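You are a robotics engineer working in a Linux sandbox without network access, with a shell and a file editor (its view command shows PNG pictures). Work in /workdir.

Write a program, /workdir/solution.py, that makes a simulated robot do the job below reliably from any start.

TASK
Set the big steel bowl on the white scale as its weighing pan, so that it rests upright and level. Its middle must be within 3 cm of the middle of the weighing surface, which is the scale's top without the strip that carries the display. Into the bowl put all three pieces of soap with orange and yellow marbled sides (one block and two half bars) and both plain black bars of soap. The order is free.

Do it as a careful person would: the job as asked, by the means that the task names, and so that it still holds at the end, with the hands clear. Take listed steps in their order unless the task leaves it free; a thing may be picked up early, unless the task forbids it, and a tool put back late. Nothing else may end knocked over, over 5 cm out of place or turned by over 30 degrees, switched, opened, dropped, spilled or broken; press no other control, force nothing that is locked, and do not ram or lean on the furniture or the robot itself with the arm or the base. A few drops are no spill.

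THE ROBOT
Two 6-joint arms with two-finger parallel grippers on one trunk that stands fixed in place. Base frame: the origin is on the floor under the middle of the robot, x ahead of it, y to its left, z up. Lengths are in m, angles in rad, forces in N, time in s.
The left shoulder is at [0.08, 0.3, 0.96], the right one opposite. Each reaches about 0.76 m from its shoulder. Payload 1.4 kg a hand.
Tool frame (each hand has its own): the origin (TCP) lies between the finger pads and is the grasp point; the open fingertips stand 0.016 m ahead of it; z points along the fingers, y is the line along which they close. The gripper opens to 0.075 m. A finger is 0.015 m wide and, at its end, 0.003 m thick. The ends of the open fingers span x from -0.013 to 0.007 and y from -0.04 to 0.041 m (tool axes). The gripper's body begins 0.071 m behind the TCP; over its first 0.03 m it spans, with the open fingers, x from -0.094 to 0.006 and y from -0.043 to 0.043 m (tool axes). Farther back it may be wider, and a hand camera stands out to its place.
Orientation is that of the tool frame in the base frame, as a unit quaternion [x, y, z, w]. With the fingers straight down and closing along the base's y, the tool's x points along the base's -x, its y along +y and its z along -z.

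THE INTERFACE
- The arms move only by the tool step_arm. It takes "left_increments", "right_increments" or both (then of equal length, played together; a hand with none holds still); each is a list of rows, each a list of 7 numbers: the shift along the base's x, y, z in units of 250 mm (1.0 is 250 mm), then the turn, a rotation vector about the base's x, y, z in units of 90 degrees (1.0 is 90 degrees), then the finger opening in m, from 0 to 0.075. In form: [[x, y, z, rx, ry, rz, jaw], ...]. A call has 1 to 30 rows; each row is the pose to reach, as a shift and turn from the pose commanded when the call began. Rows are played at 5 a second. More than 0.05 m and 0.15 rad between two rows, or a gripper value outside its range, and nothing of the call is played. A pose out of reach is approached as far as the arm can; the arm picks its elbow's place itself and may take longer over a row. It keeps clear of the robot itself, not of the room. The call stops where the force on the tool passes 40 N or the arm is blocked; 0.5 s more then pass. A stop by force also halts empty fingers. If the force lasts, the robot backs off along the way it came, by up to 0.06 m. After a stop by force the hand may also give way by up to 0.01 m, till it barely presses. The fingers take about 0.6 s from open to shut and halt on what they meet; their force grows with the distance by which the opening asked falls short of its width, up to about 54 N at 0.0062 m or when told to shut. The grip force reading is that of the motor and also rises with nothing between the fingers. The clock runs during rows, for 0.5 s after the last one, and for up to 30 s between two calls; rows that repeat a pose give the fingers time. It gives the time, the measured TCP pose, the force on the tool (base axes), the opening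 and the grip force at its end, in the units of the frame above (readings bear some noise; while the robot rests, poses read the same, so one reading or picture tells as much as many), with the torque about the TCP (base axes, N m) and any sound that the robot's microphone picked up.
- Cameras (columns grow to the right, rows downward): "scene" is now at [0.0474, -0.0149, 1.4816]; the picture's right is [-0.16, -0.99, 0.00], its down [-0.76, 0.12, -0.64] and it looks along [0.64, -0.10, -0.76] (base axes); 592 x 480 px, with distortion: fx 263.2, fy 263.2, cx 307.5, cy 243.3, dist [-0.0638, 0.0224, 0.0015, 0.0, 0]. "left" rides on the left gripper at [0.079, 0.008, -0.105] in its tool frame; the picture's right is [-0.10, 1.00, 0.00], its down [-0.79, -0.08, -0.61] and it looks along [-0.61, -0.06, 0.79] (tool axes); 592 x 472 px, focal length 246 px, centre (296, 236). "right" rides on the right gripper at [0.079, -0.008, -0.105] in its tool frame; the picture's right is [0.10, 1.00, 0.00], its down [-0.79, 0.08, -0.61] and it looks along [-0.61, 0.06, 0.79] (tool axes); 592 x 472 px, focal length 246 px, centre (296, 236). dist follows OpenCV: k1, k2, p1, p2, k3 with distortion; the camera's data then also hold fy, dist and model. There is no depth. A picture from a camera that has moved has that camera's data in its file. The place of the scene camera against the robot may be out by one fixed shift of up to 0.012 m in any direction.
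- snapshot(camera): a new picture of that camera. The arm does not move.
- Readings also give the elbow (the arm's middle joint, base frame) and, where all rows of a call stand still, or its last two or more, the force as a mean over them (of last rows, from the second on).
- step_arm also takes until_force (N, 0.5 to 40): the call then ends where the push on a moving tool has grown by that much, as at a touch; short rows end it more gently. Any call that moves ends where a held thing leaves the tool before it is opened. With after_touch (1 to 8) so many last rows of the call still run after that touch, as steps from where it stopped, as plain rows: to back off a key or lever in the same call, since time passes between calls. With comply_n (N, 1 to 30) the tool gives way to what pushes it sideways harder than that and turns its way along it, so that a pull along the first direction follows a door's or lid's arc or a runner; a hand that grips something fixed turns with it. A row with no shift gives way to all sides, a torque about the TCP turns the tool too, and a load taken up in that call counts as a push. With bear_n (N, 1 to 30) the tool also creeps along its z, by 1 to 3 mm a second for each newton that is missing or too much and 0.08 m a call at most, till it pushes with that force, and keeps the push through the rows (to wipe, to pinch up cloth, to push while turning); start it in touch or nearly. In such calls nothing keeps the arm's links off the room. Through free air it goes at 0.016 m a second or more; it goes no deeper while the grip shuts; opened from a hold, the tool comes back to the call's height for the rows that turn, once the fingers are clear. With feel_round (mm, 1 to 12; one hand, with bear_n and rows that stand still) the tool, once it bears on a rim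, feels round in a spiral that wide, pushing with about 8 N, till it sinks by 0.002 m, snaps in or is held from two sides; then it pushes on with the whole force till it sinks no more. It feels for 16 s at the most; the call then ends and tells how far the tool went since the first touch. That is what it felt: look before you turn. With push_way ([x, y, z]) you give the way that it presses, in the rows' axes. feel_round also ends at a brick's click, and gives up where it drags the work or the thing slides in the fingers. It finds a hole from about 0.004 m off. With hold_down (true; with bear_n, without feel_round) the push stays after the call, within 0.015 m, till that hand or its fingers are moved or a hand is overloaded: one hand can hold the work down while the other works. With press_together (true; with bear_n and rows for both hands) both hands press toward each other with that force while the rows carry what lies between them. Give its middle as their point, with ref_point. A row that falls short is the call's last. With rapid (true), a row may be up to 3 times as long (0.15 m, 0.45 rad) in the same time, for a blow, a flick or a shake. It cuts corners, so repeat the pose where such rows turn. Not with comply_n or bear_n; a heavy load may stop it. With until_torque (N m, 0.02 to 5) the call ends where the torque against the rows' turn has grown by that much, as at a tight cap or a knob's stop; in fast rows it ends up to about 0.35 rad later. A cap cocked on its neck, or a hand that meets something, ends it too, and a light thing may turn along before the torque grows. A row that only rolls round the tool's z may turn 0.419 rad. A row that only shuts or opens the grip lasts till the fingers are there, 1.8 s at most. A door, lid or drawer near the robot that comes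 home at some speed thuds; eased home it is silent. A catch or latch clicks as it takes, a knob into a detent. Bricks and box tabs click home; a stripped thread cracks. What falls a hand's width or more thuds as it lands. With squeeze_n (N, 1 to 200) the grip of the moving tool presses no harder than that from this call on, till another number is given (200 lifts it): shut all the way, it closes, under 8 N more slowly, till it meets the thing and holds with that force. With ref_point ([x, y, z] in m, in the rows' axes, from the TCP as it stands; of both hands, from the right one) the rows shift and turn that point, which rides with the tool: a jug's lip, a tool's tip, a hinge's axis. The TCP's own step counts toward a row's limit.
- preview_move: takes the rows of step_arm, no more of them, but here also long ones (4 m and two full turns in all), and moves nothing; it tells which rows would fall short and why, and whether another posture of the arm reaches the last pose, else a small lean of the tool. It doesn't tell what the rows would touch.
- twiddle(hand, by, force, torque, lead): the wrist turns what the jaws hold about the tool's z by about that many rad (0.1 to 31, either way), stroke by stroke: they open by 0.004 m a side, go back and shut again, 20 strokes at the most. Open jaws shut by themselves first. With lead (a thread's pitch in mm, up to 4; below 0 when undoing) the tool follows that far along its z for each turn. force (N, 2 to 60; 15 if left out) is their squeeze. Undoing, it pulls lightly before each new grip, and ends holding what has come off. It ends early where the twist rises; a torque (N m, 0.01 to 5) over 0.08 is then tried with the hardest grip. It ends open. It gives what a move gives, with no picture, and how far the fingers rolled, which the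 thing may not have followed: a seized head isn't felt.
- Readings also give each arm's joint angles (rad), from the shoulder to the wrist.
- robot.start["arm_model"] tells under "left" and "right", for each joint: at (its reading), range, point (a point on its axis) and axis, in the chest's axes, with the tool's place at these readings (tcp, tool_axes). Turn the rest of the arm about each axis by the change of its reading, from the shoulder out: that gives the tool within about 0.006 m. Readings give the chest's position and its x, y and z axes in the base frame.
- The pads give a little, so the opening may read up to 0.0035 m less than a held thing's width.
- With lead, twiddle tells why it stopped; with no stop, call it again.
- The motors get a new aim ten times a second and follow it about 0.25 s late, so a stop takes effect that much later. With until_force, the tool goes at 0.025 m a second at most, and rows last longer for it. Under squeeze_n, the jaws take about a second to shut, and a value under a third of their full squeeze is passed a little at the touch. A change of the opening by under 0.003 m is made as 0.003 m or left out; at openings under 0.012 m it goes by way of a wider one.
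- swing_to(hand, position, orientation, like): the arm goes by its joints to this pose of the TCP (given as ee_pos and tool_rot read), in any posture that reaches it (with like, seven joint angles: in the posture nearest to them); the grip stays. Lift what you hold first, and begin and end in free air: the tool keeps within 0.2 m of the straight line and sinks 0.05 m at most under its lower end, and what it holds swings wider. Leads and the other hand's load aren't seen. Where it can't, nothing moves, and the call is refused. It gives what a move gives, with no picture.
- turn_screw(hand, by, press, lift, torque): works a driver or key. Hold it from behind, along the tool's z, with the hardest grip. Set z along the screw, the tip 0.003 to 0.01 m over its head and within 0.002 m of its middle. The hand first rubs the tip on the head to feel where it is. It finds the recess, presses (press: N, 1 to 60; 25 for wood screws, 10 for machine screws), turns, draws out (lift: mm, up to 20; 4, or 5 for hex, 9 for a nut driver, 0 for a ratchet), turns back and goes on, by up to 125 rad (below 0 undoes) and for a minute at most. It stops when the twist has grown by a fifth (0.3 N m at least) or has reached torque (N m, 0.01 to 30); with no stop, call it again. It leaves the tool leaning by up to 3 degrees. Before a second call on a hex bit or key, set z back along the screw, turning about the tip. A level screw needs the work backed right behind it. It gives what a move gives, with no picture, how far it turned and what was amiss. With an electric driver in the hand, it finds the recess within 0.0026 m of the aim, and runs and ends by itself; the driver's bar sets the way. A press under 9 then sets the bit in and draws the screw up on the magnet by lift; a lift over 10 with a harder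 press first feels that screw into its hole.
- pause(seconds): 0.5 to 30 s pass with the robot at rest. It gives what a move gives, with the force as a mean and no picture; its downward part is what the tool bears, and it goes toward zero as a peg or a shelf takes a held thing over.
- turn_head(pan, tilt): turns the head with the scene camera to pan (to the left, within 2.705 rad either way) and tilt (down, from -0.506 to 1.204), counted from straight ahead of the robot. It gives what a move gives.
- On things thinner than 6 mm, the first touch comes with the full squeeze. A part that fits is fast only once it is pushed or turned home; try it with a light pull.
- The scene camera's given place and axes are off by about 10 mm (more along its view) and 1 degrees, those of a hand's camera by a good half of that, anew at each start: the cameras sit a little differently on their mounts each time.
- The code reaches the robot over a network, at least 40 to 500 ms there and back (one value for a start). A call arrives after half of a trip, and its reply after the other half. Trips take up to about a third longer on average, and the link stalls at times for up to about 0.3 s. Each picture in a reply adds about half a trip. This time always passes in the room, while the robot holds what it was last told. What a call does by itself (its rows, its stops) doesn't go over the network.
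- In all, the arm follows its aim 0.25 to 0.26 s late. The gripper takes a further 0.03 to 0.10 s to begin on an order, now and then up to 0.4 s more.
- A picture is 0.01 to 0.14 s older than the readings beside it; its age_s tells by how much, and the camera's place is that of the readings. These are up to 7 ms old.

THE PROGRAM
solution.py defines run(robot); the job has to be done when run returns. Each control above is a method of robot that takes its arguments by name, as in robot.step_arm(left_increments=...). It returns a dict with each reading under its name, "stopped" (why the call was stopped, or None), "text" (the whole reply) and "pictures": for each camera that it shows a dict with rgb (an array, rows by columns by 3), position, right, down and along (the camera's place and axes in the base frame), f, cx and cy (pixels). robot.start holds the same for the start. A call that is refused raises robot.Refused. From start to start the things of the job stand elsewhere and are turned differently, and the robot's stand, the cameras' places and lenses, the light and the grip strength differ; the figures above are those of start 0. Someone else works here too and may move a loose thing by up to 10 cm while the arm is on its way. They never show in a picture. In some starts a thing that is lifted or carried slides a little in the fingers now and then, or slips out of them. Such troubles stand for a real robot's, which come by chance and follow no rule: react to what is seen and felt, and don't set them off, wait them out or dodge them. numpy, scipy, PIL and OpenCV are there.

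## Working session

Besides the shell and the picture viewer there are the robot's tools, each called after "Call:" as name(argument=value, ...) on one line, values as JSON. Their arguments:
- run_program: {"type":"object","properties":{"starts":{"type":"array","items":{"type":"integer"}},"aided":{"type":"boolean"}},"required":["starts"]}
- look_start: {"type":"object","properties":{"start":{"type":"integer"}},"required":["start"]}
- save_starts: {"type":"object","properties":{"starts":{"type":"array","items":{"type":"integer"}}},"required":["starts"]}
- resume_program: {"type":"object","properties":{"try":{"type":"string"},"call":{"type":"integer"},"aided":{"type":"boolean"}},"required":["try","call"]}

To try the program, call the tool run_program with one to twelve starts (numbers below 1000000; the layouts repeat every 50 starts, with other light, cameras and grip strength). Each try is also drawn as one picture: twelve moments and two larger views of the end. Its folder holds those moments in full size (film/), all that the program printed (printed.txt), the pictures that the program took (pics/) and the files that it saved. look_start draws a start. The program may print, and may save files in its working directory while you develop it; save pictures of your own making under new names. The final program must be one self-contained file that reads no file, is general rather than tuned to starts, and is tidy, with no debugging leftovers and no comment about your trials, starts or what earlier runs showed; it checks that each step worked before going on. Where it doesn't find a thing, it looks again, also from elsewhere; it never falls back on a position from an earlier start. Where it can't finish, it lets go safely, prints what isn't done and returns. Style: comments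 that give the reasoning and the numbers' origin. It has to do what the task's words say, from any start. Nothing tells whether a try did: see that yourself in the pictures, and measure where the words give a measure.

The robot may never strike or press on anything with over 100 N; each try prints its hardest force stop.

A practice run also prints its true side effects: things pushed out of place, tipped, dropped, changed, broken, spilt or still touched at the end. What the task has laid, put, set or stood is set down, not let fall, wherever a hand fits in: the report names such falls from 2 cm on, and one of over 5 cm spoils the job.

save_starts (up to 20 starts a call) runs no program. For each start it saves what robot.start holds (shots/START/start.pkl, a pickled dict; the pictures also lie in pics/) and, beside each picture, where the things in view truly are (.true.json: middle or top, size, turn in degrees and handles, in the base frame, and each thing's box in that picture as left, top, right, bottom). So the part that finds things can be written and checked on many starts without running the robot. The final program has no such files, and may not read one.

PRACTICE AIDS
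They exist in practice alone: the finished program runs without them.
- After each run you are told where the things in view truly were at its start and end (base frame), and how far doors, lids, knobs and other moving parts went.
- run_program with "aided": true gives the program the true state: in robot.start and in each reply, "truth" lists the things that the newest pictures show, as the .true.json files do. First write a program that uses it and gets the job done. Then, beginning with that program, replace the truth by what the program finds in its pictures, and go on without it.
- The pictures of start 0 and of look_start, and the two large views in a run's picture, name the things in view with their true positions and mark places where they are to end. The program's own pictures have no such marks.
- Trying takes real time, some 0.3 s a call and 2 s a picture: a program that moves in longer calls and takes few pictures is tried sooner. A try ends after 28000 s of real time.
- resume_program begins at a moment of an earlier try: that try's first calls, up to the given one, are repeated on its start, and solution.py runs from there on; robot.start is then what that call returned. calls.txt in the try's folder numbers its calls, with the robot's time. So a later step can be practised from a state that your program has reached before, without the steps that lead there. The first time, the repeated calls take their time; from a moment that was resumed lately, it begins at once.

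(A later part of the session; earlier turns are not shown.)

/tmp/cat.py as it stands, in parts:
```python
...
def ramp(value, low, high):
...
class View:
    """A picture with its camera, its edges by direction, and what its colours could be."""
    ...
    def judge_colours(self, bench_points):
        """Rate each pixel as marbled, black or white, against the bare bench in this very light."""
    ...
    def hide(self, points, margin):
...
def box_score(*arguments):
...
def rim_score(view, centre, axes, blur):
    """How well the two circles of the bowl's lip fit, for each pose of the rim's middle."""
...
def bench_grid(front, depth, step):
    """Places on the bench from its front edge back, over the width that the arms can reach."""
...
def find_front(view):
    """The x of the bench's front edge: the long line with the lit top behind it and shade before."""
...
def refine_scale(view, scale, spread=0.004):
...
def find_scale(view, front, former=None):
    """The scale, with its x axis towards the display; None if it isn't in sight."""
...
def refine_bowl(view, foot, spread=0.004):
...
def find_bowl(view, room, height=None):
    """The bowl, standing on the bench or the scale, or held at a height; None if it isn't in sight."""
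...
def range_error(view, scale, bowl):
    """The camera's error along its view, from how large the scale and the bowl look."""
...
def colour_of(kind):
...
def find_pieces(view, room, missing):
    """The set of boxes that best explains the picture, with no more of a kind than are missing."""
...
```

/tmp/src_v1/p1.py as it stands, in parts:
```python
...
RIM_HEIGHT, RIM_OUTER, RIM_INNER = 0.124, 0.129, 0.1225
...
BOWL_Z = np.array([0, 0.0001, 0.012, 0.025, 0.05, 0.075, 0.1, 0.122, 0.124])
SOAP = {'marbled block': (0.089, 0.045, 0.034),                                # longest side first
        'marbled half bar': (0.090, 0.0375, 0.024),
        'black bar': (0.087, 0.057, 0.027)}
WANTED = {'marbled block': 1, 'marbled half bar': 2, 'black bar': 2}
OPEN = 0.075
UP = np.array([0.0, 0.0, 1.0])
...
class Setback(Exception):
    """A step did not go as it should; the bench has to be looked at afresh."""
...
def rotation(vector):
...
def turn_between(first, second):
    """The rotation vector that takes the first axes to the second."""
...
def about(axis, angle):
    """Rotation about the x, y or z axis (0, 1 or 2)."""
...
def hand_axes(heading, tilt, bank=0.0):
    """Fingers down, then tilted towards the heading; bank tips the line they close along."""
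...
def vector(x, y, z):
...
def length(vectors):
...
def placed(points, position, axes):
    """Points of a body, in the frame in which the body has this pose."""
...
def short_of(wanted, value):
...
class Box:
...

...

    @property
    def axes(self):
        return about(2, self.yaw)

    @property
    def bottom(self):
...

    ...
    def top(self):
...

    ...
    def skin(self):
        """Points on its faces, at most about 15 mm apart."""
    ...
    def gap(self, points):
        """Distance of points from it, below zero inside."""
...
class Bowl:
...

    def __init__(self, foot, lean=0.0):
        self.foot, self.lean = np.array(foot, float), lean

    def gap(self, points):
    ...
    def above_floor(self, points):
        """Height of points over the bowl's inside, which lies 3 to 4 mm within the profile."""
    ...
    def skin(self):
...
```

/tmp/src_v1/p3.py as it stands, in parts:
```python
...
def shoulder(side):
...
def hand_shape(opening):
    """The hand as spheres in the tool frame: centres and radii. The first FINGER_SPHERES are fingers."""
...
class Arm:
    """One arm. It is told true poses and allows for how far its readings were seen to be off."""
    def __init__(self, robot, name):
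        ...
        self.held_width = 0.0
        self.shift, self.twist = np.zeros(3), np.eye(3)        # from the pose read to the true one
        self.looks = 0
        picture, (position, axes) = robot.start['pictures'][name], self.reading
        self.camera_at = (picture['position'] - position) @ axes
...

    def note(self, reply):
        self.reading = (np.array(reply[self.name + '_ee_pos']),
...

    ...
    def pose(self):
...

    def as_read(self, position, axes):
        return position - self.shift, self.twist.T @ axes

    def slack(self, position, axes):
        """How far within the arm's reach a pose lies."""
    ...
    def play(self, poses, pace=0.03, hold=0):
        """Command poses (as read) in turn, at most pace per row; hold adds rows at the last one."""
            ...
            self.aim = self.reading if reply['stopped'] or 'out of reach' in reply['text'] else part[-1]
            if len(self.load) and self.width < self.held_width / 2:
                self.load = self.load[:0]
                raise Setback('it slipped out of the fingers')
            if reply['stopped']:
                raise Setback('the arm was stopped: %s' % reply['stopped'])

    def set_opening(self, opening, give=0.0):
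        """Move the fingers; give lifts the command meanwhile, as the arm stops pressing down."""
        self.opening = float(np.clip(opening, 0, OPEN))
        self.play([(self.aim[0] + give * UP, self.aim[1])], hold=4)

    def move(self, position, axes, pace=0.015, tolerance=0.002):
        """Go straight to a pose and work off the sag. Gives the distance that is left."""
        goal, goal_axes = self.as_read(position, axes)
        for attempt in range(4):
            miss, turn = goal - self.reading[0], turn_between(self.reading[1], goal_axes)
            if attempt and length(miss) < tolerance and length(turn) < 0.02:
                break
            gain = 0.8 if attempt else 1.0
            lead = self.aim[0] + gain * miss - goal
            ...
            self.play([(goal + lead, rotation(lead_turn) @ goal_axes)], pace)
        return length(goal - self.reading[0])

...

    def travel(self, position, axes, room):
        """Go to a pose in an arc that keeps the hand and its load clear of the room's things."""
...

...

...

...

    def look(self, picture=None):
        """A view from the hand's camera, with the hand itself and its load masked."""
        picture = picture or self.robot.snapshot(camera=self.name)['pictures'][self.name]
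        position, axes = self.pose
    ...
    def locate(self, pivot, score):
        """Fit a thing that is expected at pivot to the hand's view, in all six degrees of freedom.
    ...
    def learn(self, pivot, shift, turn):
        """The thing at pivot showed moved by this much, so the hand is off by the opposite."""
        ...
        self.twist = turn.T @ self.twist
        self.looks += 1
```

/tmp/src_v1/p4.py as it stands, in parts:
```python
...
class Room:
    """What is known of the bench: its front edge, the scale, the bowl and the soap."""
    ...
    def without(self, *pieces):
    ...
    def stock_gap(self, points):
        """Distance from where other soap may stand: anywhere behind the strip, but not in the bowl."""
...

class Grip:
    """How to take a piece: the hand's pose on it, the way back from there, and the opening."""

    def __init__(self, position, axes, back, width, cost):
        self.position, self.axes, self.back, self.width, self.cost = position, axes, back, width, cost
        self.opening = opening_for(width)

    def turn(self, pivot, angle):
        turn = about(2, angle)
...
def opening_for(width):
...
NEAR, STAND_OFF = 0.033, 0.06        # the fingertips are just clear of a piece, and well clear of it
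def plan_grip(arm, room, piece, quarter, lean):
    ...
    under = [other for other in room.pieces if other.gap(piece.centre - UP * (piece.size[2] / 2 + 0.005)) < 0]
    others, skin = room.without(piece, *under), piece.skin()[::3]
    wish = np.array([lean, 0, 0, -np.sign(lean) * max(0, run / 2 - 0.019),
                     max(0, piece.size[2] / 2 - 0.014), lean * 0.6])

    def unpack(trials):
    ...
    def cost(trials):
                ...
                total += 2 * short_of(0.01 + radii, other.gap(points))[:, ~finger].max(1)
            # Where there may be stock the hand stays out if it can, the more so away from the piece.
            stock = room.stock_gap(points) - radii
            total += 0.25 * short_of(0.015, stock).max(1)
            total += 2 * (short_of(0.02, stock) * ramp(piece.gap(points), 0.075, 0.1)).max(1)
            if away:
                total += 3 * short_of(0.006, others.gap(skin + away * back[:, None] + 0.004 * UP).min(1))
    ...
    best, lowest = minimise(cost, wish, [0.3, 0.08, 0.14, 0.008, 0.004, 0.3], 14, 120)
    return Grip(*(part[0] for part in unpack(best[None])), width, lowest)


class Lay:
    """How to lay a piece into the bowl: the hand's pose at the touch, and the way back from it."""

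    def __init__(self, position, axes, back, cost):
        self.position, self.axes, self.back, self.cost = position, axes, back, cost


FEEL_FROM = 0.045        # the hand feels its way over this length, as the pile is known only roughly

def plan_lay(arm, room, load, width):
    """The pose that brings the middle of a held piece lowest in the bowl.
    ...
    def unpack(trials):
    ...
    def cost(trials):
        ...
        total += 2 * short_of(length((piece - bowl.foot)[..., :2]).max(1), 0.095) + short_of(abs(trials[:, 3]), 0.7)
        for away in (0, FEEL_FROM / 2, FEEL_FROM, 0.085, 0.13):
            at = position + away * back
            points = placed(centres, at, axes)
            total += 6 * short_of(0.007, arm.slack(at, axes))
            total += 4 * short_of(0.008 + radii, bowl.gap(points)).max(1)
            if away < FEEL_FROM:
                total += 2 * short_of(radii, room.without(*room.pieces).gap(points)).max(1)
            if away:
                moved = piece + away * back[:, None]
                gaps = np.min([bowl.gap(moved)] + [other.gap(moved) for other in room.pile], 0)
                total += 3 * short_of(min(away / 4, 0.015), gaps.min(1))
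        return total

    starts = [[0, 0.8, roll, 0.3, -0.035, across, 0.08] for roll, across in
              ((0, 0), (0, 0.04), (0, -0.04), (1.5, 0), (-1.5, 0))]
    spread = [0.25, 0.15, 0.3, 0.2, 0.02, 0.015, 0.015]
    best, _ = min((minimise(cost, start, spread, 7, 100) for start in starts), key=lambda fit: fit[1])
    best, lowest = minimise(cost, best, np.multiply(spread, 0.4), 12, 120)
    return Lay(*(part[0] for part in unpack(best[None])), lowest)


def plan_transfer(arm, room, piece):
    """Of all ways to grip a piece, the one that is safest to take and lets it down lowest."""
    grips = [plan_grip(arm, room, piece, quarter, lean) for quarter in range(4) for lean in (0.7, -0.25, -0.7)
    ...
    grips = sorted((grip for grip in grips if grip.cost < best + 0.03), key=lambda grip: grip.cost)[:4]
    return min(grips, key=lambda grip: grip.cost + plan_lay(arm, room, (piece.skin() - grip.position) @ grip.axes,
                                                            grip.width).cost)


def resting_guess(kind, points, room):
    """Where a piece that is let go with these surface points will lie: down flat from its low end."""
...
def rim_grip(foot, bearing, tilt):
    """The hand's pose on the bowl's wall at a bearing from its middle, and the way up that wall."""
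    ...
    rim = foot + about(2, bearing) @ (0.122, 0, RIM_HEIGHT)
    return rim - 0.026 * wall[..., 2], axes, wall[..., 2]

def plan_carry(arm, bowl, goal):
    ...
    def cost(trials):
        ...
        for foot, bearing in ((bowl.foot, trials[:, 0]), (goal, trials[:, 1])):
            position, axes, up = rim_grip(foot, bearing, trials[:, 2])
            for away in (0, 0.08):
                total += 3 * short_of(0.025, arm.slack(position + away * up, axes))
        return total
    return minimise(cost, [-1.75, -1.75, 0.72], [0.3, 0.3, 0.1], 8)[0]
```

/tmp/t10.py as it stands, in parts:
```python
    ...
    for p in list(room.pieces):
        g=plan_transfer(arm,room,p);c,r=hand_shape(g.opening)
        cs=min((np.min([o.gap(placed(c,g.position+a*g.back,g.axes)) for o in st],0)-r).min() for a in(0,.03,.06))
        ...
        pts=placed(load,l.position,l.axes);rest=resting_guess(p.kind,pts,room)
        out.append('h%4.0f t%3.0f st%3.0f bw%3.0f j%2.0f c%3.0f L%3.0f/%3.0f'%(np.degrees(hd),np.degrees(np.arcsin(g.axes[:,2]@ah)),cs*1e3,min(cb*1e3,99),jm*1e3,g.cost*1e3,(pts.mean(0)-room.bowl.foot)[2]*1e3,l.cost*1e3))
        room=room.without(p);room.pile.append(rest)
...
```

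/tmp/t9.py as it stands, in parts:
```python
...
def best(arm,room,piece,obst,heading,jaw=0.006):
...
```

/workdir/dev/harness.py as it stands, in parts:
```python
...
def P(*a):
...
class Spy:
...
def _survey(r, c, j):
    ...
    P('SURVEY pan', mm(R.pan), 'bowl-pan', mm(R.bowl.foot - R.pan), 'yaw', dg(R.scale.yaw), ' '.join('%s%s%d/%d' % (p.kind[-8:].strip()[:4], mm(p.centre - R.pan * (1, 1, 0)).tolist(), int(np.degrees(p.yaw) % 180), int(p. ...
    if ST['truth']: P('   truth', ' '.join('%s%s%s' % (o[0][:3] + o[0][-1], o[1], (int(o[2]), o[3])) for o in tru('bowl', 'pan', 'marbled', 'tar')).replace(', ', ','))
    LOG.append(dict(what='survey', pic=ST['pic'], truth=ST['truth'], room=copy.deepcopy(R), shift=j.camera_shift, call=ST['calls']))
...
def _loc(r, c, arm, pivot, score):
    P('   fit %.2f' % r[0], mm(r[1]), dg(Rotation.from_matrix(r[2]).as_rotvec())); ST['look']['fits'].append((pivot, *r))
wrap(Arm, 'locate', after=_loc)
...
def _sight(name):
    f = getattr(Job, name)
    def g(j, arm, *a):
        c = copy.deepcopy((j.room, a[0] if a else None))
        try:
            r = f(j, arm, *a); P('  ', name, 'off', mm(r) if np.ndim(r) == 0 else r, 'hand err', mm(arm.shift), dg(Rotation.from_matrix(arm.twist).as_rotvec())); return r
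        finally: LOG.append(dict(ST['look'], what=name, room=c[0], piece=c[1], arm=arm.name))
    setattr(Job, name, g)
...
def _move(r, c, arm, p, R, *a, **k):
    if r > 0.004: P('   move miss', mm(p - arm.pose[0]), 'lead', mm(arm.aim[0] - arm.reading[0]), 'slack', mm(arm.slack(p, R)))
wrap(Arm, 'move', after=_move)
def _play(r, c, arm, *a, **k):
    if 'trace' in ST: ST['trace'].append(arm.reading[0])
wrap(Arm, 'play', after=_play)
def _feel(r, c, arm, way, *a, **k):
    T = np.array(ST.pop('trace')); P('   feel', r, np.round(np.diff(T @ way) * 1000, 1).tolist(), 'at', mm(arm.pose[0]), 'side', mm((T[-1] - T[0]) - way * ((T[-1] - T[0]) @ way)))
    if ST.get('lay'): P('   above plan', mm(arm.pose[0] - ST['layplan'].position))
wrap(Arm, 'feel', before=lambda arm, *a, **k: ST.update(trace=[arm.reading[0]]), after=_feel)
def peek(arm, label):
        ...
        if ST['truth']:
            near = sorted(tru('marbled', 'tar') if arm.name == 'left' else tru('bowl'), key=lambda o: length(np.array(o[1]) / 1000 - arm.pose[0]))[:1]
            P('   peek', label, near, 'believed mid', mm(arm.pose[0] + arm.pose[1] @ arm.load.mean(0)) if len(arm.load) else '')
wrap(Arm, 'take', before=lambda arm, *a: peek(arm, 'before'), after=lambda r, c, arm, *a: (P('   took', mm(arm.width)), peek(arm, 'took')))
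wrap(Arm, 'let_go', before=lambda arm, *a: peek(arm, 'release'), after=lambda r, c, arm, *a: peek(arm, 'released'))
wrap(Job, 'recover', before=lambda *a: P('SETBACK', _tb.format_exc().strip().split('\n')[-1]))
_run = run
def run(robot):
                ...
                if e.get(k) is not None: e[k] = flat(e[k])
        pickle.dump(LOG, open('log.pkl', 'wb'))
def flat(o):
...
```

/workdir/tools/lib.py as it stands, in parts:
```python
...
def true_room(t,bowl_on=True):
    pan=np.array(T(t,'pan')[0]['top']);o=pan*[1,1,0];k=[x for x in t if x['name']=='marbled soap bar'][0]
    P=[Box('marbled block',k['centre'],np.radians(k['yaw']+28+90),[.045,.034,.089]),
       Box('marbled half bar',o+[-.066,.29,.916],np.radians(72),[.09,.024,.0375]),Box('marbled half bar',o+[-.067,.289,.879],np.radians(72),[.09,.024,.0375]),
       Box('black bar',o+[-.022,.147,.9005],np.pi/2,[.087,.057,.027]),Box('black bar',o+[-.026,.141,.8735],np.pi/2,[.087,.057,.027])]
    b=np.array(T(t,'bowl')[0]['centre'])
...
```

```bash
cd /workdir && python - <<'EOF'
import re
def sub(f,a,b):
    s=open(f).read();assert s.count(a)==1,(f,a,s.count(a));open(f,'w').write(s.replace(a,b))
sub('src/p1.py',"(0.089, 0.045, 0.034),","(0.089, 0.044, 0.036),")
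sub('src/p1.py',"(0.090, 0.0375, 0.024)","(0.091, 0.038, 0.023)")
sub('src/p1.py',"(0.087, 0.057, 0.027)","(0.088, 0.058, 0.027)")
sub('src/p1.py',"""    def __init__(self, foot, lean=0.0):
        self.foot, self.lean = np.array(foot, float), lean
""","""    def __init__(self, foot):
        self.foot = np.array(foot, float)
""")
f='src/p3.py'
sub(f,"""        self.shift, self.twist = np.zeros(3), np.eye(3)        # from the pose read to the true one
        self.looks = 0
        picture,""","""        self.trail = []                                        # the commands since it last took hold
        self.forget()
        picture,""")
sub(f,"""    def note(self, reply):""","""    def forget(self):
        self.shift, self.twist = np.zeros(3), np.eye(3)        # from the pose read to the true one
        self.looks = 0

    def note(self, reply):""")
sub(f,"""    def as_read(self, position, axes):""","""    @property
    def holding(self):
        return len(self.load) > 0

    def as_read(self, position, axes):""")
sub(f,"""            if len(self.load) and self.width < self.held_width / 2:
                self.load = self.load[:0]
                raise Setback('it slipped out of the fingers')
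            if reply['stopped']:
                raise Setback('the arm was stopped: %s' % reply['stopped'])

    def set_opening(self, opening, give=0.0):
        \"\"\"Move the fingers; give lifts the command meanwhile, as the arm stops pressing down.\"\"\"
        self.opening = float(np.clip(opening, 0, OPEN))
        self.play([(self.aim[0] + give * UP, self.aim[1])], hold=4)

    def move(self, position, axes, pace=0.015, tolerance=0.002):
        \"\"\"Go straight to a pose and work off the sag. Gives the distance that is left.\"\"\"
        goal, goal_axes = self.as_read(position, axes)
        for attempt in range(4):
            miss, turn = goal - self.reading[0], turn_between(self.reading[1], goal_axes)
            if attempt and length(miss) < tolerance and length(turn) < 0.02:
                break
""","""            if self.holding and self.width < self.held_width / 2:
                self.load = self.load[:0]
                raise Setback('the load slipped out of the fingers')
            if reply['stopped']:
                raise Setback('the arm was stopped: %s' % reply['stopped'])
            self.trail += part

    def set_opening(self, opening, ease=0.0):
        \"\"\"Move the fingers; ease shifts the command meanwhile, so that the arm stops pressing.\"\"\"
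        self.opening = float(np.clip(opening, 0, OPEN))
        self.play([(self.aim[0] + ease, self.aim[1])], hold=4)

    def move(self, position, axes, pace=0.015, tolerance=0.002, blocked=np.inf):
        \"\"\"Go straight to a pose and work off the sag, unless it falls as far short as blocked.\"\"\"
        goal, goal_axes = self.as_read(position, axes)
        for attempt in range(4):
            miss, turn = goal - self.reading[0], turn_between(self.reading[1], goal_axes)
            if attempt and (length(miss) > blocked or length(miss) < tolerance and length(turn) < 0.02):
                break
""")
s=open(f).read()
a=s.index("        return length(goal - self.reading[0])");b=s.index("    def travel(")
s=s[:a]+'''
    def approach(self, position, axes):
        """Move in between things. Friction leaves a free hand up to 8 mm short; more means a touch."""
        self.move(position, axes, 0.01, blocked=0.011)
        if length(position - self.pose[0]) > 0.006:
            raise Setback("something is in the hand's way")

    def feel(self, way, distance, press=0.009):
        """Step along a way till the hand falls behind its command by press; gives by how much it has.

        The force readings drown in the joints' friction, but a light touch holds the soft arm back.
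        A free hand keeps its lag to within 4 mm, once the first step has taken up the friction.
        """
        start, lags = self.reading[0], []
        while (self.reading[0] - start) @ way < distance and len(lags) < distance / 0.005 + 5:
            self.play([(self.aim[0] + 0.005 * way, self.aim[1])])
            lags.append((self.aim[0] - self.reading[0]) @ way)
            behind = lags[-1] - np.median(lags[:4])
            if behind > press:
                break
        return max(behind, 0)

    def take(self, points, width):
        """Shut the fingers on a thing, given by its points, and check its width between them."""
        opening = self.opening
        self.set_opening(0)
        found = self.width
        if abs(found - width) > 0.011:
            self.set_opening(opening)
            raise Setback('the fingers shut to %.0f mm instead of %.0f mm' % (1000 * found, 1000 * width))
        position, axes = self.pose
        self.load, self.held_width, self.trail = (points - position) @ axes, found, [self.aim]

    def let_go(self, ease=0.0):
        """Open by 9 mm a side: enough to free the load, and little to push its neighbours with."""
        self.load = self.load[:0]
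        self.set_opening(self.held_width + 0.018, ease)

    def back_out(self):
        """Return the load along the way it came, and rise between straight up and the fingers' line."""
        if self.holding:
            self.play(self.trail[::-1], 0.02)
            self.let_go()
        way = UP - self.aim[1][:, 2]
        self.play([(self.aim[0] + way / way[2] * np.clip(1.1 - self.aim[0][2], 0, 0.11), self.aim[1])], 0.015)

'''+s[b:]
s=s.replace('''    def look(self, picture=None):
        """A view from the hand's camera, with the hand itself and its load masked."""
        picture = picture or self.robot.snapshot''','''    def look(self):
        """A view from the hand's camera, with the hand itself and its load masked."""
        picture = self.robot.snapshot''')
s=s.replace('''        self.looks += 1
''','''        self.looks += 1
        if length(self.shift) > 0.06 or length(turn_between(np.eye(3), self.twist)) > 0.2:
            self.forget()
            raise Setback("the hand's view does not agree with its readings")
''')
open(f,'w').write(s)

f='src/p4.py'
sub(f,"""    def turn(self, pivot, angle):""","""    def pose(self, away=0.0, up=0.0):
        return self.position + away * self.back + up * UP, self.axes

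    def turn(self, pivot, angle):""")
sub(f,"""    others, skin = room.without(piece, *under), piece.skin()[::3]
""","""    others, skin = room.without(piece, *under), piece.skin()[::3]
    in_strip = room.stock_gap(skin).min() > 0.003
""")
sub(f,"""            # Where there may be stock the hand stays out if it can, the more so away from the piece.
            stock = room.stock_gap(points) - radii
            total += 0.25 * short_of(0.015, stock).max(1)
            total += 2 * (short_of(0.02, stock) * ramp(piece.gap(points), 0.075, 0.1)).max(1)
""","""            # The hand keeps out of where stock may stand. Round a piece that lies there, it can only try to.
            weight = np.maximum(2 * ramp(piece.gap(points), 0.075, 0.1), 1.5 if in_strip else 0.2)
            total += (weight * short_of(margin + 0.004 + radii, room.stock_gap(points))).max(1)
""")
sub(f,"""class Grip:
    \"\"\"How to take a piece: the hand's pose on it, the way back from there, and the opening.\"\"\"

    def __init__(self, position, axes, back, width, cost):
        self.position, self.axes, self.back, self.width, self.cost = position, axes, back, width, cost
        self.opening = opening_for(width)
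""","""class Reach:
    \"\"\"Where the hand takes or leaves a thing of some width, and the straight way back from there.\"\"\"

    def __init__(self, position, axes, back, width, cost=0.0):
        self.position, self.axes, self.back, self.width, self.cost = position, axes, back, width, cost
""")
sub(f,"return Grip(*","return Reach(*")
sub(f,"""class Lay:
    \"\"\"How to lay a piece into the bowl: the hand's pose at the touch, and the way back from it.\"\"\"

    def __init__(self, position, axes, back, cost):
        self.position, self.axes, self.back, self.cost = position, axes, back, cost


""","")
sub(f,"return Lay(*(part[0] for part in unpack(best[None])), lowest)","return Reach(*(part[0] for part in unpack(best[None])), width, lowest)")
sub(f,"""        for away in (0, FEEL_FROM / 2, FEEL_FROM, 0.085, 0.13):
            at = position + away * back
            points = placed(centres, at, axes)
            total += 6 * short_of(0.007, arm.slack(at, axes))
            total += 4 * short_of(0.008 + radii, bowl.gap(points)).max(1)
            if away < FEEL_FROM:
                total += 2 * short_of(radii, room.without(*room.pieces).gap(points)).max(1)
            if away:
                moved = piece + away * back[:, None]
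                gaps = np.min([bowl.gap(moved)] + [other.gap(moved) for other in room.pile], 0)
                total += 3 * short_of(min(away / 4, 0.015), gaps.min(1))
        return total
""","""        for away in (0, FEEL_FROM / 2, FEEL_FROM, 0.085, 0.13):
            at = position + away * back
            points = placed(centres, at, axes)
            total += (6 if away < 0.1 else 2) * short_of(0.007, arm.slack(at, axes))
            total += 4 * short_of(0.008 + radii, bowl.gap(points)).max(1)
            if away < FEEL_FROM:
                total += 2 * short_of(radii, room.without(*room.pieces).gap(points)).max(1)
            if away:
                moved = piece + away * back[:, None]
                total += 3 * short_of(min(away / 2, 0.016), bowl.gap(moved).min(1))
                for other in room.pile:
                    total += 3 * short_of(min(away / 4, 0.015), other.gap(moved).min(1))
        if room.pile:                                          # which may be lower than it is thought
            total += short_of(0.003 + radii, bowl.gap(placed(centres, position - 0.015 * back, axes))).max(1)
        return total
""")
sub(f,"""def plan_transfer(arm, room, piece):
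    \"\"\"Of all ways to grip a piece, the one that is safest to take and lets it down lowest.\"\"\"""","""def room_below(room, lay, load):
    \"\"\"How far the hand may feel on beyond a planned lay before it, or the piece, meets the bowl.\"\"\"
    centres, radii = hand_shape(lay.width)
    depths = np.arange(0.008, 0.04, 0.002)
    at = lay.position - depths[:, None] * lay.back
    free = ((room.bowl.gap(placed(centres, at, lay.axes)) - radii).min(1) > 0) & \\
           (room.bowl.above_floor(placed(load, at, lay.axes)).min(1) > -0.014)
    return depths[max(0, np.cumprod(free).sum() - 1)]


def plan_transfer(arm, room, piece):
    \"\"\"Of all ways to grip a piece, the one that is safest to take and lets it down lowest.\"\"\"""")
sub(f,"""    return min(grips, key=lambda grip: grip.cost + plan_lay(arm, room, (piece.skin() - grip.position) @ grip.axes,
                                                            grip.width).cost)
""","""    for grip in grips:
        grip.cost += plan_lay(arm, room, (piece.skin() - grip.position) @ grip.axes, grip.width).cost
    return min(grips, key=lambda grip: grip.cost)
""")
EOF
cat > src/p5.py <<'EOF'
# ------------------------------------------------------------------------------------- job

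class Job:
    def __init__(self, robot):
        self.robot = robot
        self.arms = self.left, self.right = Arm(robot, 'left'), Arm(robot, 'right')
        self.room = Room(None, None, None)
        self.camera_shift = None                               # the head camera's error along its view
        self.setbacks = 0                                      # since the last step that worked
        self.attempts = dict.fromkeys(WANTED, 0)               # at each kind, since one went into the bowl

    @property
    def missing(self):
        """How many pieces of each kind are not in the bowl yet."""
        counts = {kind: WANTED[kind] - sum(piece.kind == kind for piece in self.room.pile) for kind in WANTED}
        return {kind: count for kind, count in counts.items() if count}

    @staticmethod
    def parking(arm):
        """Beside the bench's work area and out of the head camera's view."""
        return vector(0.25, 0.5 * arm.side, 1.1), hand_axes(0.7 * arm.side, 0.6)

    def raise_arms(self):
        """The hands begin low before the bench, so they rise before they go sideways."""
        for arm in self.arms:
            x, y, _ = arm.reading[0]
            arm.play([(vector(x - 0.04, y, 1.02), hand_axes(0, 0.3)), (vector(x - 0.03, y, 1.12), hand_axes(0, 0.7)),
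                      self.parking(arm)])

    def park(self):
        for arm in self.arms:
            if length(arm.pose[0] - self.parking(arm)[0]) > 0.07:
                if self.setbacks:
                    arm.back_out()
                arm.travel(*self.parking(arm), self.room)

    # ---------------------------------------------------------------------------- looking

    def judged(self, view):
        view.judge_colours(bench_grid(self.room.front + 0.02, 0.06, 0.02))
        return view

    def head_view(self):
        view = View(self.robot.snapshot(camera='scene')['pictures']['scene'])
        if self.camera_shift is not None:
            view.position = view.position + self.camera_shift
        return view

    def find_station(self, view, held_at=None):
        """Find the bench's edge, the scale and the bowl, and mask the bowl. Tells whether all show."""
        room = self.room
        room.front = room.front or find_front(view)
        if room.front is None:
            return False
        self.judged(view)
        room.scale = room.scale or find_scale(view, room.front)
        bowl = room.scale and find_bowl(view, room, held_at)
        if not bowl:
            return False
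        if self.camera_shift is None:
            self.camera_shift = range_error(view, room.scale, bowl)
            view.position = view.position + self.camera_shift
            room.front, room.scale = find_front(view), refine_scale(view, room.scale)[0]
            bowl = refine_bowl(view, bowl.foot, 0.008)[0]
        view.hide(bowl.skin(), 2)
        scale = find_scale(view, room.front, room.scale)
        for piece in room.pile:
            piece.centre += bowl.foot - room.bowl.foot
        room.scale, room.bowl = scale or room.scale, bowl
        return scale is not None

    def survey(self):
        """Look over the bench with the hands out of the way, turning the head till everything shows."""
        self.park()
        sightings = []
        for pan, tilt in ((0, 0.9), (0.3, 0.8), (-0.3, 0.8), (0, 1.1)):
            self.robot.turn_head(pan=pan, tilt=tilt)
            view = self.head_view()
            if self.find_station(view):
                sightings.append(find_pieces(view, self.room, self.missing))
                if len(sightings[-1]) == sum(self.missing.values()):
                    break
        if not sightings:
            raise Setback('the scale and the bowl are not in sight')
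        self.room.pieces = max(sightings, key=len)

    def scout(self):
        """Look along the bench with the hands' cameras for soap that is hidden from the head."""
        room = self.room
        for arm, stations in ((self.left, (0.55, 0.3, 0.1)), (self.right, (-0.5, -0.3, -0.1))):
            for y in stations:
                arm.travel(vector(room.front - 0.02, y, 1.1), hand_axes(0, 0.45), room)
                view = self.judged(arm.look())
                view.hide(room.bowl.skin(), 8)
                room.pieces = room.pieces or find_pieces(view, room, self.missing)
            self.park()
            if room.pieces:
                return
        raise Setback('no more of the soap is in sight')

    def check_place(self, name, fits, shift, arm):
        """A thing that shows well away from its place may have been moved. Only when the head camera
        has seen it there once more is the difference taken for the hand's own error."""
        if not fits or length(shift) > (0.055 if self.setbacks or arm.holding else 0.027):
            raise Setback('the %s is not where it was seen' % name)

    def sight_bowl(self, arm):
        """Set the arm's error from the bowl's rim. Gives how far off the hand was."""
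        view, centre = arm.look(), self.room.bowl.foot + UP * RIM_HEIGHT
        score, shift, turn = arm.locate(centre, lambda centres, turns, blur: rim_score(view, centres, turns, blur))
        self.check_place('bowl', score > 0.3, shift, arm)
        before = arm.pose[0]
        arm.learn(centre, shift, rotation(np.cross(UP, turn[:, 2])))       # a circle shows no yaw
        return length(arm.pose[0] - before)

    def sight_piece(self, arm, piece, first=False):
        """Set the arm's error and the piece's yaw from a close view. Gives the angle it has turned by."""
        view = self.judged(arm.look())
        # From afar an upright piece looks square, so it may stand a quarter turn from how it seemed.
        quarters = (0, 1) if first and piece.size[2] == piece.size.max() else (0,)
        fits = []
        for yaw in piece.yaw + np.pi / 2 * np.array(quarters):
            fits.append((*arm.locate(piece.centre, lambda centres, turns, blur: box_score(
                view, colour_of(piece.kind), centres, turns @ about(2, yaw), piece.size, blur)), yaw))
        score, shift, turn, yaw = max(fits, key=lambda fit: fit[0])
        self.check_place(piece.kind, score > 0.5, shift, arm)
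        tilt = rotation(np.cross(UP, turn[:, 2]))
        turned = yaw + turn_between(tilt, turn)[2] - piece.yaw
        piece.yaw += turned
        arm.learn(piece.centre, shift, tilt)
        return turned

    # --------------------------------------------------------------------------- the bowl

    def bowl_goal(self):
        """The pan's middle. If that is at the end of the left arm's reach, up to 14 mm nearer."""
        far = length((self.room.pan - shoulder(1))[:2])
        return self.room.pan - (np.clip(0.3 * (far - 0.62), 0, 0.014), 0, 0)

    def bowl_is_set(self):
        """Within 23 mm of the middle: 3 cm are allowed, and the pictures may be 5 mm out."""
        return length(self.room.bowl.foot - self.room.pan) < 0.023

    def set_bowl(self):
        arm, room = self.right, self.room
        take, put, tilt = plan_carry(arm, room.bowl, self.bowl_goal())
        grip = rim_grip(room.bowl.foot, take, tilt)
        arm.set_opening(OPEN)
        arm.travel(*grip.pose(0.08), room)
        for _ in range(3):
            arm.move(*grip.pose(0.08))
            if self.sight_bowl(arm) < 0.005:
                break
        arm.approach(*grip.pose(0.04))
        arm.approach(*grip.pose())
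        arm.take(room.bowl.skin(), grip.width)
        arm.move(*grip.pose(up=room.pan[2] - room.bowl.foot[2] + 0.03), 0.01, 0.005)
        grip = rim_grip(self.bowl_goal(), put, tilt)
        arm.move(*grip.pose(up=0.03), 0.015, 0.003)
        # Held at one side, the bowl droops by about 3 degrees, which lowers its middle by 6 mm.
        if self.find_station(self.head_view(), room.pan[2] + 0.03 - 0.006):
            grip.position += (self.bowl_goal() - room.bowl.foot) * (1, 1, 0)
            arm.move(*grip.pose(up=0.03), 0.015, 0.003)
        # The bowl's weight alone is worth 11 mm of lag. Relieved of it, the arm springs forward.
        arm.feel(-UP, 0.045, 0.012)
        arm.move(*grip.pose(up=arm.pose[0][2] - grip.position[2]), 0.008)
        arm.let_go()
        arm.play([(arm.aim[0] + 0.09 * grip.back, arm.aim[1])], 0.015)
        room.bowl.foot = room.bowl.foot * (1, 1, 0) + room.pan * UP

    # --------------------------------------------------------------------------- the soap

    def next_piece(self):
        """The top piece of the first kind that is wanted: the block, which would fall farthest
        if it toppled, needs the empty bowl, and the flat black bars lie best on top.
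        A kind that has failed twice waits, as another piece may be in its way."""
        if not self.room.pieces:
            self.scout()
        return min(self.room.pieces,
                   key=lambda piece: (self.attempts[piece.kind] // 2, list(WANTED).index(piece.kind), -piece.top))

    def pick(self, arm, piece, grip):
        room = self.room
        arm.set_opening(OPEN)
        # The first look is from 4 cm higher, as the hand may still be 3 cm from where it is thought.
        arm.travel(*grip.pose(STAND_OFF, 0.04), room)
        turned = self.sight_piece(arm, piece, first=True)
        grip.turn(piece.centre, turned)
        if abs(turned) > 0.1:
            grip = plan_transfer(arm, room, piece)
            arm.travel(*grip.pose(STAND_OFF, 0.04), room)
            grip.turn(piece.centre, self.sight_piece(arm, piece))
        arm.move(*grip.pose(STAND_OFF), tolerance=0.004)
        grip.turn(piece.centre, self.sight_piece(arm, piece))
        arm.opening = opening_for(grip.width)
        for _ in range(3):
            arm.approach(*grip.pose(NEAR))
            grip.turn(piece.centre, self.sight_piece(arm, piece))
            if abs((grip.pose(NEAR)[0] - arm.pose[0]) @ grip.axes[:, 1]) < 0.004:
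                break
        arm.approach(*grip.pose(NEAR / 2))
        arm.approach(*grip.pose())
        arm.take(piece.skin(), grip.width)
        self.room = room.without(piece)
        arm.move(*grip.pose(STAND_OFF, 0.006), 0.01, 0.006)

    def lay(self, arm, kind):
        room = self.room
        lay = plan_lay(arm, room, arm.load, arm.held_width)
        lowest = placed(arm.load, *lay.pose())[:, 2].min()
        above = lay.pose((room.bowl.foot[2] + RIM_HEIGHT + 0.02 - lowest) / lay.back[2])
        arm.travel(*above, room)
        for _ in range(2):
            arm.move(*above, tolerance=0.004)
            if self.sight_bowl(arm) < 0.006:
                break
        # The last part of the way in is played straight on, so that no joint reverses before the feeling.
        arm.move(*lay.pose(FEEL_FROM + 0.02))
        arm.play([(arm.aim[0] - 0.02 * lay.back, arm.aim[1])], 0.01)
        pressed = arm.feel(-lay.back, (arm.pose[0] - lay.position) @ lay.back + room_below(room, lay, arm.load))
        room.pile.append(resting_guess(kind, placed(arm.load, *arm.pose), room))
        arm.let_go(pressed * lay.back)
        arm.move(*above, 0.01, 0.02)

    def transfer(self):
        piece = self.next_piece()
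        self.attempts[piece.kind] += 1
        arms = [self.left] if piece.centre[1] > self.room.bowl.foot[1] + 0.1 else self.arms
        grip, arm = min(((plan_transfer(arm, self.room, piece), arm) for arm in arms), key=lambda way: way[0].cost)
        self.pick(arm, piece, grip)
        self.lay(arm, piece.kind)
        self.attempts[piece.kind] = 0

    def undone(self):
        """What is left to do, in words."""
        left = ['%d of the %s pieces not known to be in the bowl' % (count, kind) for kind, count in self.missing.items()]
        return left if self.room.bowl and self.bowl_is_set() else ['the bowl not in the middle of the scale'] + left

    def step(self):
        """Look, and do the next thing. Tells whether there was nothing left to do."""
        self.survey()
        if not self.bowl_is_set():
            self.set_bowl()
        elif self.missing:
            self.transfer()
        else:
            return True
        self.setbacks = 0
        return False


def run(robot):
    job = Job(robot)
    job.raise_arms()
    for _ in range(30):                                        # seven rounds do it if nothing goes wrong
        try:
            if job.step():
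                print('The bowl stands on the scale with all five pieces of soap in it.')
                return
        except (Setback, robot.Refused) as setback:
            print('Looking again, because %s.' % setback)
            job.setbacks += 1
            if job.setbacks > 6:
                break
    try:
        job.park()
    except (Setback, robot.Refused) as setback:
        print('The hands could not be parked, because %s.' % setback)
    print('Not done: %s.' % '; '.join(job.undone()))
EOF
python - <<'EOF'
def sub(f,a,b):
    s=open(f).read();assert s.count(a)==1,(f,a,s.count(a));open(f,'w').write(s.replace(a,b))
f='/workdir/src/p4.py'
sub(f,"""    \"\"\"The hand's pose on the bowl's wall at a bearing from its middle, and the way up that wall.\"\"\"""","""    \"\"\"A grip over the bowl's lip at a bearing from its middle; the way back runs up the wall.\"\"\"""")
sub(f,"return rim - 0.026 * wall[..., 2], axes, wall[..., 2]","return Reach(rim - 0.026 * wall[..., 2], axes, wall[..., 2], width=0.014)")
sub(f,"""            position, axes, up = rim_grip(foot, bearing, trials[:, 2])
            for away in (0, 0.08):
                total += 3 * short_of(0.025, arm.slack(position + away * up, axes))
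""","""            for away in (0, 0.08):
                total += 3 * short_of(0.025, arm.slack(*rim_grip(foot, bearing, trials[:, 2]).pose(away)))
""")
f='/workdir/dev/harness.py'
sub(f,"""    def g(j, arm, *a):
        c = copy.deepcopy((j.room, a[0] if a else None))
        try:
            r = f(j, arm, *a); P('  ', name, 'off', mm(r) if np.ndim(r) == 0 else r, 'hand err', mm(arm.shift), dg(Rotation.from_matrix(arm.twist).as_rotvec())); return r
""","""    def g(j, arm, *a, **k):
        c = copy.deepcopy((j.room, a[0] if a else None))
        try: return f(j, arm, *a, **k)
""")
sub(f,"""        finally: LOG.append(""","""        finally: P('  ', name[6:], ' '.join('%.2f%s%s' % (x[1], mm(x[2]), np.round(dg(Rotation.from_matrix(x[3]).as_rotvec())).astype(int)) for x in ST['look']['fits']), 'err', mm(arm.shift), dg(Rotation.from_matrix(arm.twist).as_rotvec())[:2]); LOG.append(""")
sub(f,"""    P('   fit %.2f' % r[0], mm(r[1]), dg(Rotation.from_matrix(r[2]).as_rotvec())); ST""","    ST")
sub(f,"""    if r > 0.004: P(""","""    MOVES.append(([length(p - arm.shift - q) for q in ST.pop('mv')], length(p - c), arm.holding, 'blocked' in k))
    if length(p - arm.pose[0]) > 0.005: P(""")
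sub(f,"wrap(Arm, 'move', after=_move)","MOVES = []\nwrap(Arm, 'move', before=lambda arm, *a, **k: (ST.update(mv=[]), arm.pose[0])[1], after=_move)")
sub(f,"""    if 'trace' in ST: ST['trace'].append(arm.reading[0])
""","""    if 'trace' in ST: ST['trace'].append((arm.reading[0], arm.aim[0]))
    if 'mv' in ST: ST['mv'].append(arm.reading[0])
""")
sub(f,"""    T = np.array(ST.pop('trace')); P('   feel', r, np.round(np.diff(T @ way) * 1000, 1).tolist(), 'at', mm(arm.pose[0]), 'side', mm((T[-1] - T[0]) - way * ((T[-1] - T[0]) @ way)))
    if ST.get('lay'): P('   above plan', mm(arm.pose[0] - ST['layplan'].position))
wrap(Arm, 'feel', before=lambda arm, *a, **k: ST.update(trace=[arm.reading[0]]), after=_feel)""","""    T, C = np.array(ST.pop('trace')).transpose(1, 0, 2); lag = (C - T) @ way; l = ST.get('layplan')
    P('   feel', mm(r), 'lags', ' '.join(map(str, mm(lag[1:] - lag[0]))), 'side', mm((T[-1] - T[0]) - way * ((T[-1] - T[0]) @ way)), *(['above plan', mm((arm.pose[0] - l.position) @ l.back), 'range', mm(a[0] - FEEL_FROM)] if ST.get('lay') else []))
wrap(Arm, 'feel', before=lambda arm, *a, **k: ST.update(trace=[(arm.reading[0], arm.aim[0])]), after=_feel)""")
sub(f,"""wrap(Job, 'recover', before=lambda *a: P('SETBACK', _tb.format_exc().strip().split('\\n')[-1]))""","""_step = Job.step
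def step(j):
    ST['job'] = j
    try: return _step(j)
    except Exception as e:
        P('SETBACK', e, [f.name for f in _tb.extract_tb(e.__traceback__) if f.name not in ('g', 'step')], [mm(a.pose[0]).tolist() for a in j.arms]); ST.pop('trace', 0); ST['lay'] = 0; raise
Job.step = step""")
sub(f,"""            near = sorted(tru('marbled', 'tar') if arm.name == 'left' else tru('bowl'), key=lambda o: length(np.array(o[1]) / 1000 - arm.pose[0]))[:1]
            P('   peek', label, near, 'believed mid', mm(arm.pose[0] + arm.pose[1] @ arm.load.mean(0)) if len(arm.load) else '')
wrap(Arm, 'take', before=lambda arm, *a: peek(arm, 'before'), after=""","""            near = sorted(tru('marbled', 'tar') if arm.name == 'left' else tru('bowl'), key=lambda o: length(np.array(o[1]) / 1000 - arm.pose[0]))[:1]
            bowl = tru('bowl'); rel = np.array(bowl[0][1]) - (0, 0, 62) if bowl and label != 'took' and arm.name == 'left' else 0
            mid = arm.pose[0] + arm.pose[1] @ arm.load.mean(0) if arm.holding else None
            P('   peek', label, *[(o[0][:3], (np.array(o[1]) - rel).tolist(), *o[2:]) for o in near], *(['believed', mm(mid - ST['job'].room.bowl.foot), 'bowl', bowl[0][1:]] if label == 'release' and bowl and arm.name == 'left' else []))
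wrap(Arm, 'take', after=""")
sub(f,"pickle.dump(LOG, open('log.pkl', 'wb'))","pickle.dump(LOG, open('log.pkl', 'wb')); pickle.dump(MOVES, open('moves.pkl', 'wb'))")
sub(f,"    if ST['truth']: P('   truth',","    if ST['truth'] and (ST['calls'] < 10 or j.setbacks or not j.missing or not R.pile): P('   truth',")
EOF
sed -i 's/hand_shape(g.opening)/hand_shape(opening_for(g.width))/; s/g.cost\*1e3,/(g.cost-l.cost)*1e3,/' /tmp/t10.py
sed -i 's/\[.045,.034,.089\]/[.044,.036,.089]/; s/\[.09,.024,.0375\]/[.091,.023,.038]/g; s/\[.087,.057,.027\]/[.088,.058,.027]/g' tools/lib.py
./mk.sh && (python /tmp/t10.py "range(0,8)" > /tmp/o1 & python /tmp/t10.py "[10,20,34,17,8,9,11,12]" > /tmp/o2; wait; cat /tmp/o1 /tmp/o2)
```

```text
1365 solution.py
 0 0.67 h 109 t-14 st 18 bw 41 j12 c 10 L 50/ 58|h  72 t 40 st 28 bw 21 j11 c 10 L 72/ 73|h  72 t 40 st 27 bw 25 j12 c  8 L 75/ 85|h -78 t 51 st 16 bw 26 j 5 c 39 L104/105|h -80 t 44 st 17 bw 19 j 5 c 43 L101/105
 1 0.66 h-124 t-40 st 24 bw 31 j11 c  5 L 58/ 70|h  69 t 39 st 28 bw 30 j10 c 13 L 72/ 72|h  72 t 37 st 27 bw 25 j12 c  9 L 78/ 85|h -77 t 45 st 18 bw 17 j 5 c 38 L 99/103|h -79 t 42 st 17 bw 17 j 6 c 39 L105/106
 2 0.67 h-105 t-12 st 34 bw 42 j13 c  4 L 48/ 55|h  72 t 40 st 28 bw 19 j11 c 10 L 72/ 73|h  72 t 40 st 27 bw 25 j12 c  6 L 77/ 83|h -78 t 51 st 16 bw 26 j 5 c 39 L104/104|h -80 t 45 st 17 bw 20 j 5 c 43 L122/127
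 3 0.59 h-126 t-40 st 36 bw 31 j13 c  4 L 38/ 44|h  72 t 38 st 28 bw 24 j12 c  5 L 68/ 68|h  72 t 40 st 25 bw 31 j13 c  6 L 60/ 63|h -77 t 42 st 18 bw 16 j 5 c 36 L 66/ 70|h -79 t 41 st 17 bw 17 j 6 c 40 L 92/ 92
 4 0.59 h -96 t-14 st 25 bw 42 j12 c 12 L 46/ 52|h  70 t 38 st 28 bw 26 j12 c  6 L 68/ 68|h  72 t 41 st 25 bw 31 j13 c  5 L 60/ 64|h -77 t 42 st 17 bw 16 j 5 c 36 L 69/ 73|h -79 t 41 st 17 bw 17 j 6 c 41 L 92/ 92
 5 0.59 h 128 t-40 st  8 bw 31 j12 c 12 L 39/ 45|h  67 t 40 st 26 bw 31 j12 c  2 L 68/ 68|h  72 t 40 st 25 bw 31 j13 c  4 L 64/ 73|h -77 t 42 st 17 bw 16 j 5 c 36 L100/100|h -79 t 41 st 17 bw 17 j 6 c 40 L100/100
 6 0.57 h 124 t-40 st 18 bw 31 j10 c  9 L 41/ 45|h  72 t 39 st 25 bw 16 j14 c  8 L 57/ 60|h  72 t 40 st 25 bw 31 j13 c  5 L 67/ 67|h -77 t 42 st 17 bw 16 j 5 c 36 L 86/ 87|h -79 t 41 st 17 bw 17 j 6 c 38 L 84/ 89
 7 0.56 h -93 t-13 st 30 bw 42 j14 c  0 L 44/ 51|h  71 t 40 st 25 bw 17 j14 c -7 L 67/ 67|h  72 t 40 st 25 bw 31 j13 c  6 L 49/ 62|h -77 t 42 st 17 bw 16 j 5 c 36 L 96/ 98|h -79 t 41 st 17 bw 17 j 6 c 38 L100/100
10 0.70 h -19 t 40 st 33 bw 45 j14 c  1 L 67/ 86|h  66 t 40 st 28 bw 35 j10 c 15 L 84/ 89|h  70 t 40 st 29 bw 31 j10 c 11 L 88/ 93|h -78 t 52 st 15 bw 28 j 5 c 46 L 88/ 99|h -80 t 45 st 17 bw 21 j 5 c 45 L100/103
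20 0.70 h -12 t 40 st 41 bw 45 j14 c -1 L 67/ 86|h  68 t 40 st 28 bw 33 j 9 c 15 L 83/ 88|h  70 t 40 st 29 bw 31 j10 c 15 L 89/ 95|h -78 t 53 st 14 bw 30 j 5 c 40 L105/105|h -80 t 45 st 17 bw 21 j 5 c 45 L135/136
34 0.70 h -20 t 40 st 39 bw 45 j14 c  2 L 67/ 86|h  70 t 40 st 28 bw 29 j 9 c 15 L 83/ 87|h  67 t 40 st 28 bw 31 j11 c 11 L 89/ 95|h -78 t 53 st 14 bw 30 j 5 c 40 L105/105|h -80 t 45 st 17 bw 22 j 5 c 45 L112/119
17 0.67 h 102 t-14 st 29 bw 41 j12 c 10 L 49/ 57|h  71 t 40 st 28 bw 19 j11 c 10 L 71/ 73|h  71 t 40 st 26 bw 25 j12 c  8 L 79/ 85|h -78 t 50 st 17 bw 26 j 5 c 39 L101/104|h -80 t 44 st 17 bw 20 j 5 c 43 L104/105
 8 0.59 h-123 t-44 st 35 bw 31 j14 c -1 L 41/ 52|h  72 t 37 st 28 bw 25 j12 c  7 L 57/ 59|h  72 t 40 st 25 bw 31 j13 c  5 L 68/ 68|h -77 t 42 st 17 bw 16 j 5 c 37 L 97/ 99|h -79 t 41 st 17 bw 17 j 6 c 40 L100/100
 9 0.63 h-112 t-16 st 15 bw 47 j14 c 25 L 42/ 48|h  72 t 40 st 28 bw 23 j12 c  7 L 69/ 69|h  72 t 40 st 25 bw 30 j13 c  5 L 69/ 71|h -77 t 42 st 17 bw 16 j 5 c 36 L 79/ 84|h -79 t 41 st 17 bw 17 j 6 c 41 L 92/ 92
11 0.63 h 126 t-23 st 17 bw 36 j14 c  7 L 43/ 50|h  72 t 40 st 28 bw 23 j12 c  7 L 69/ 69|h  72 t 40 st 25 bw 30 j13 c  5 L 69/ 75|h -77 t 42 st 17 bw 16 j 5 c 34 L101/101|h -79 t 41 st 17 bw 17 j 6 c 40 L101/101
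12 0.60 h-104 t-14 st 26 bw 41 j14 c  0 L 44/ 50|h  72 t 40 st 27 bw 17 j13 c  3 L 68/ 68|h  72 t 41 st 25 bw 31 j13 c  5 L 64/ 69|h -77 t 42 st 17 bw 16 j 5 c 36 L100/100|h -79 t 41 st 17 bw 17 j 6 c 38 L100/100
```

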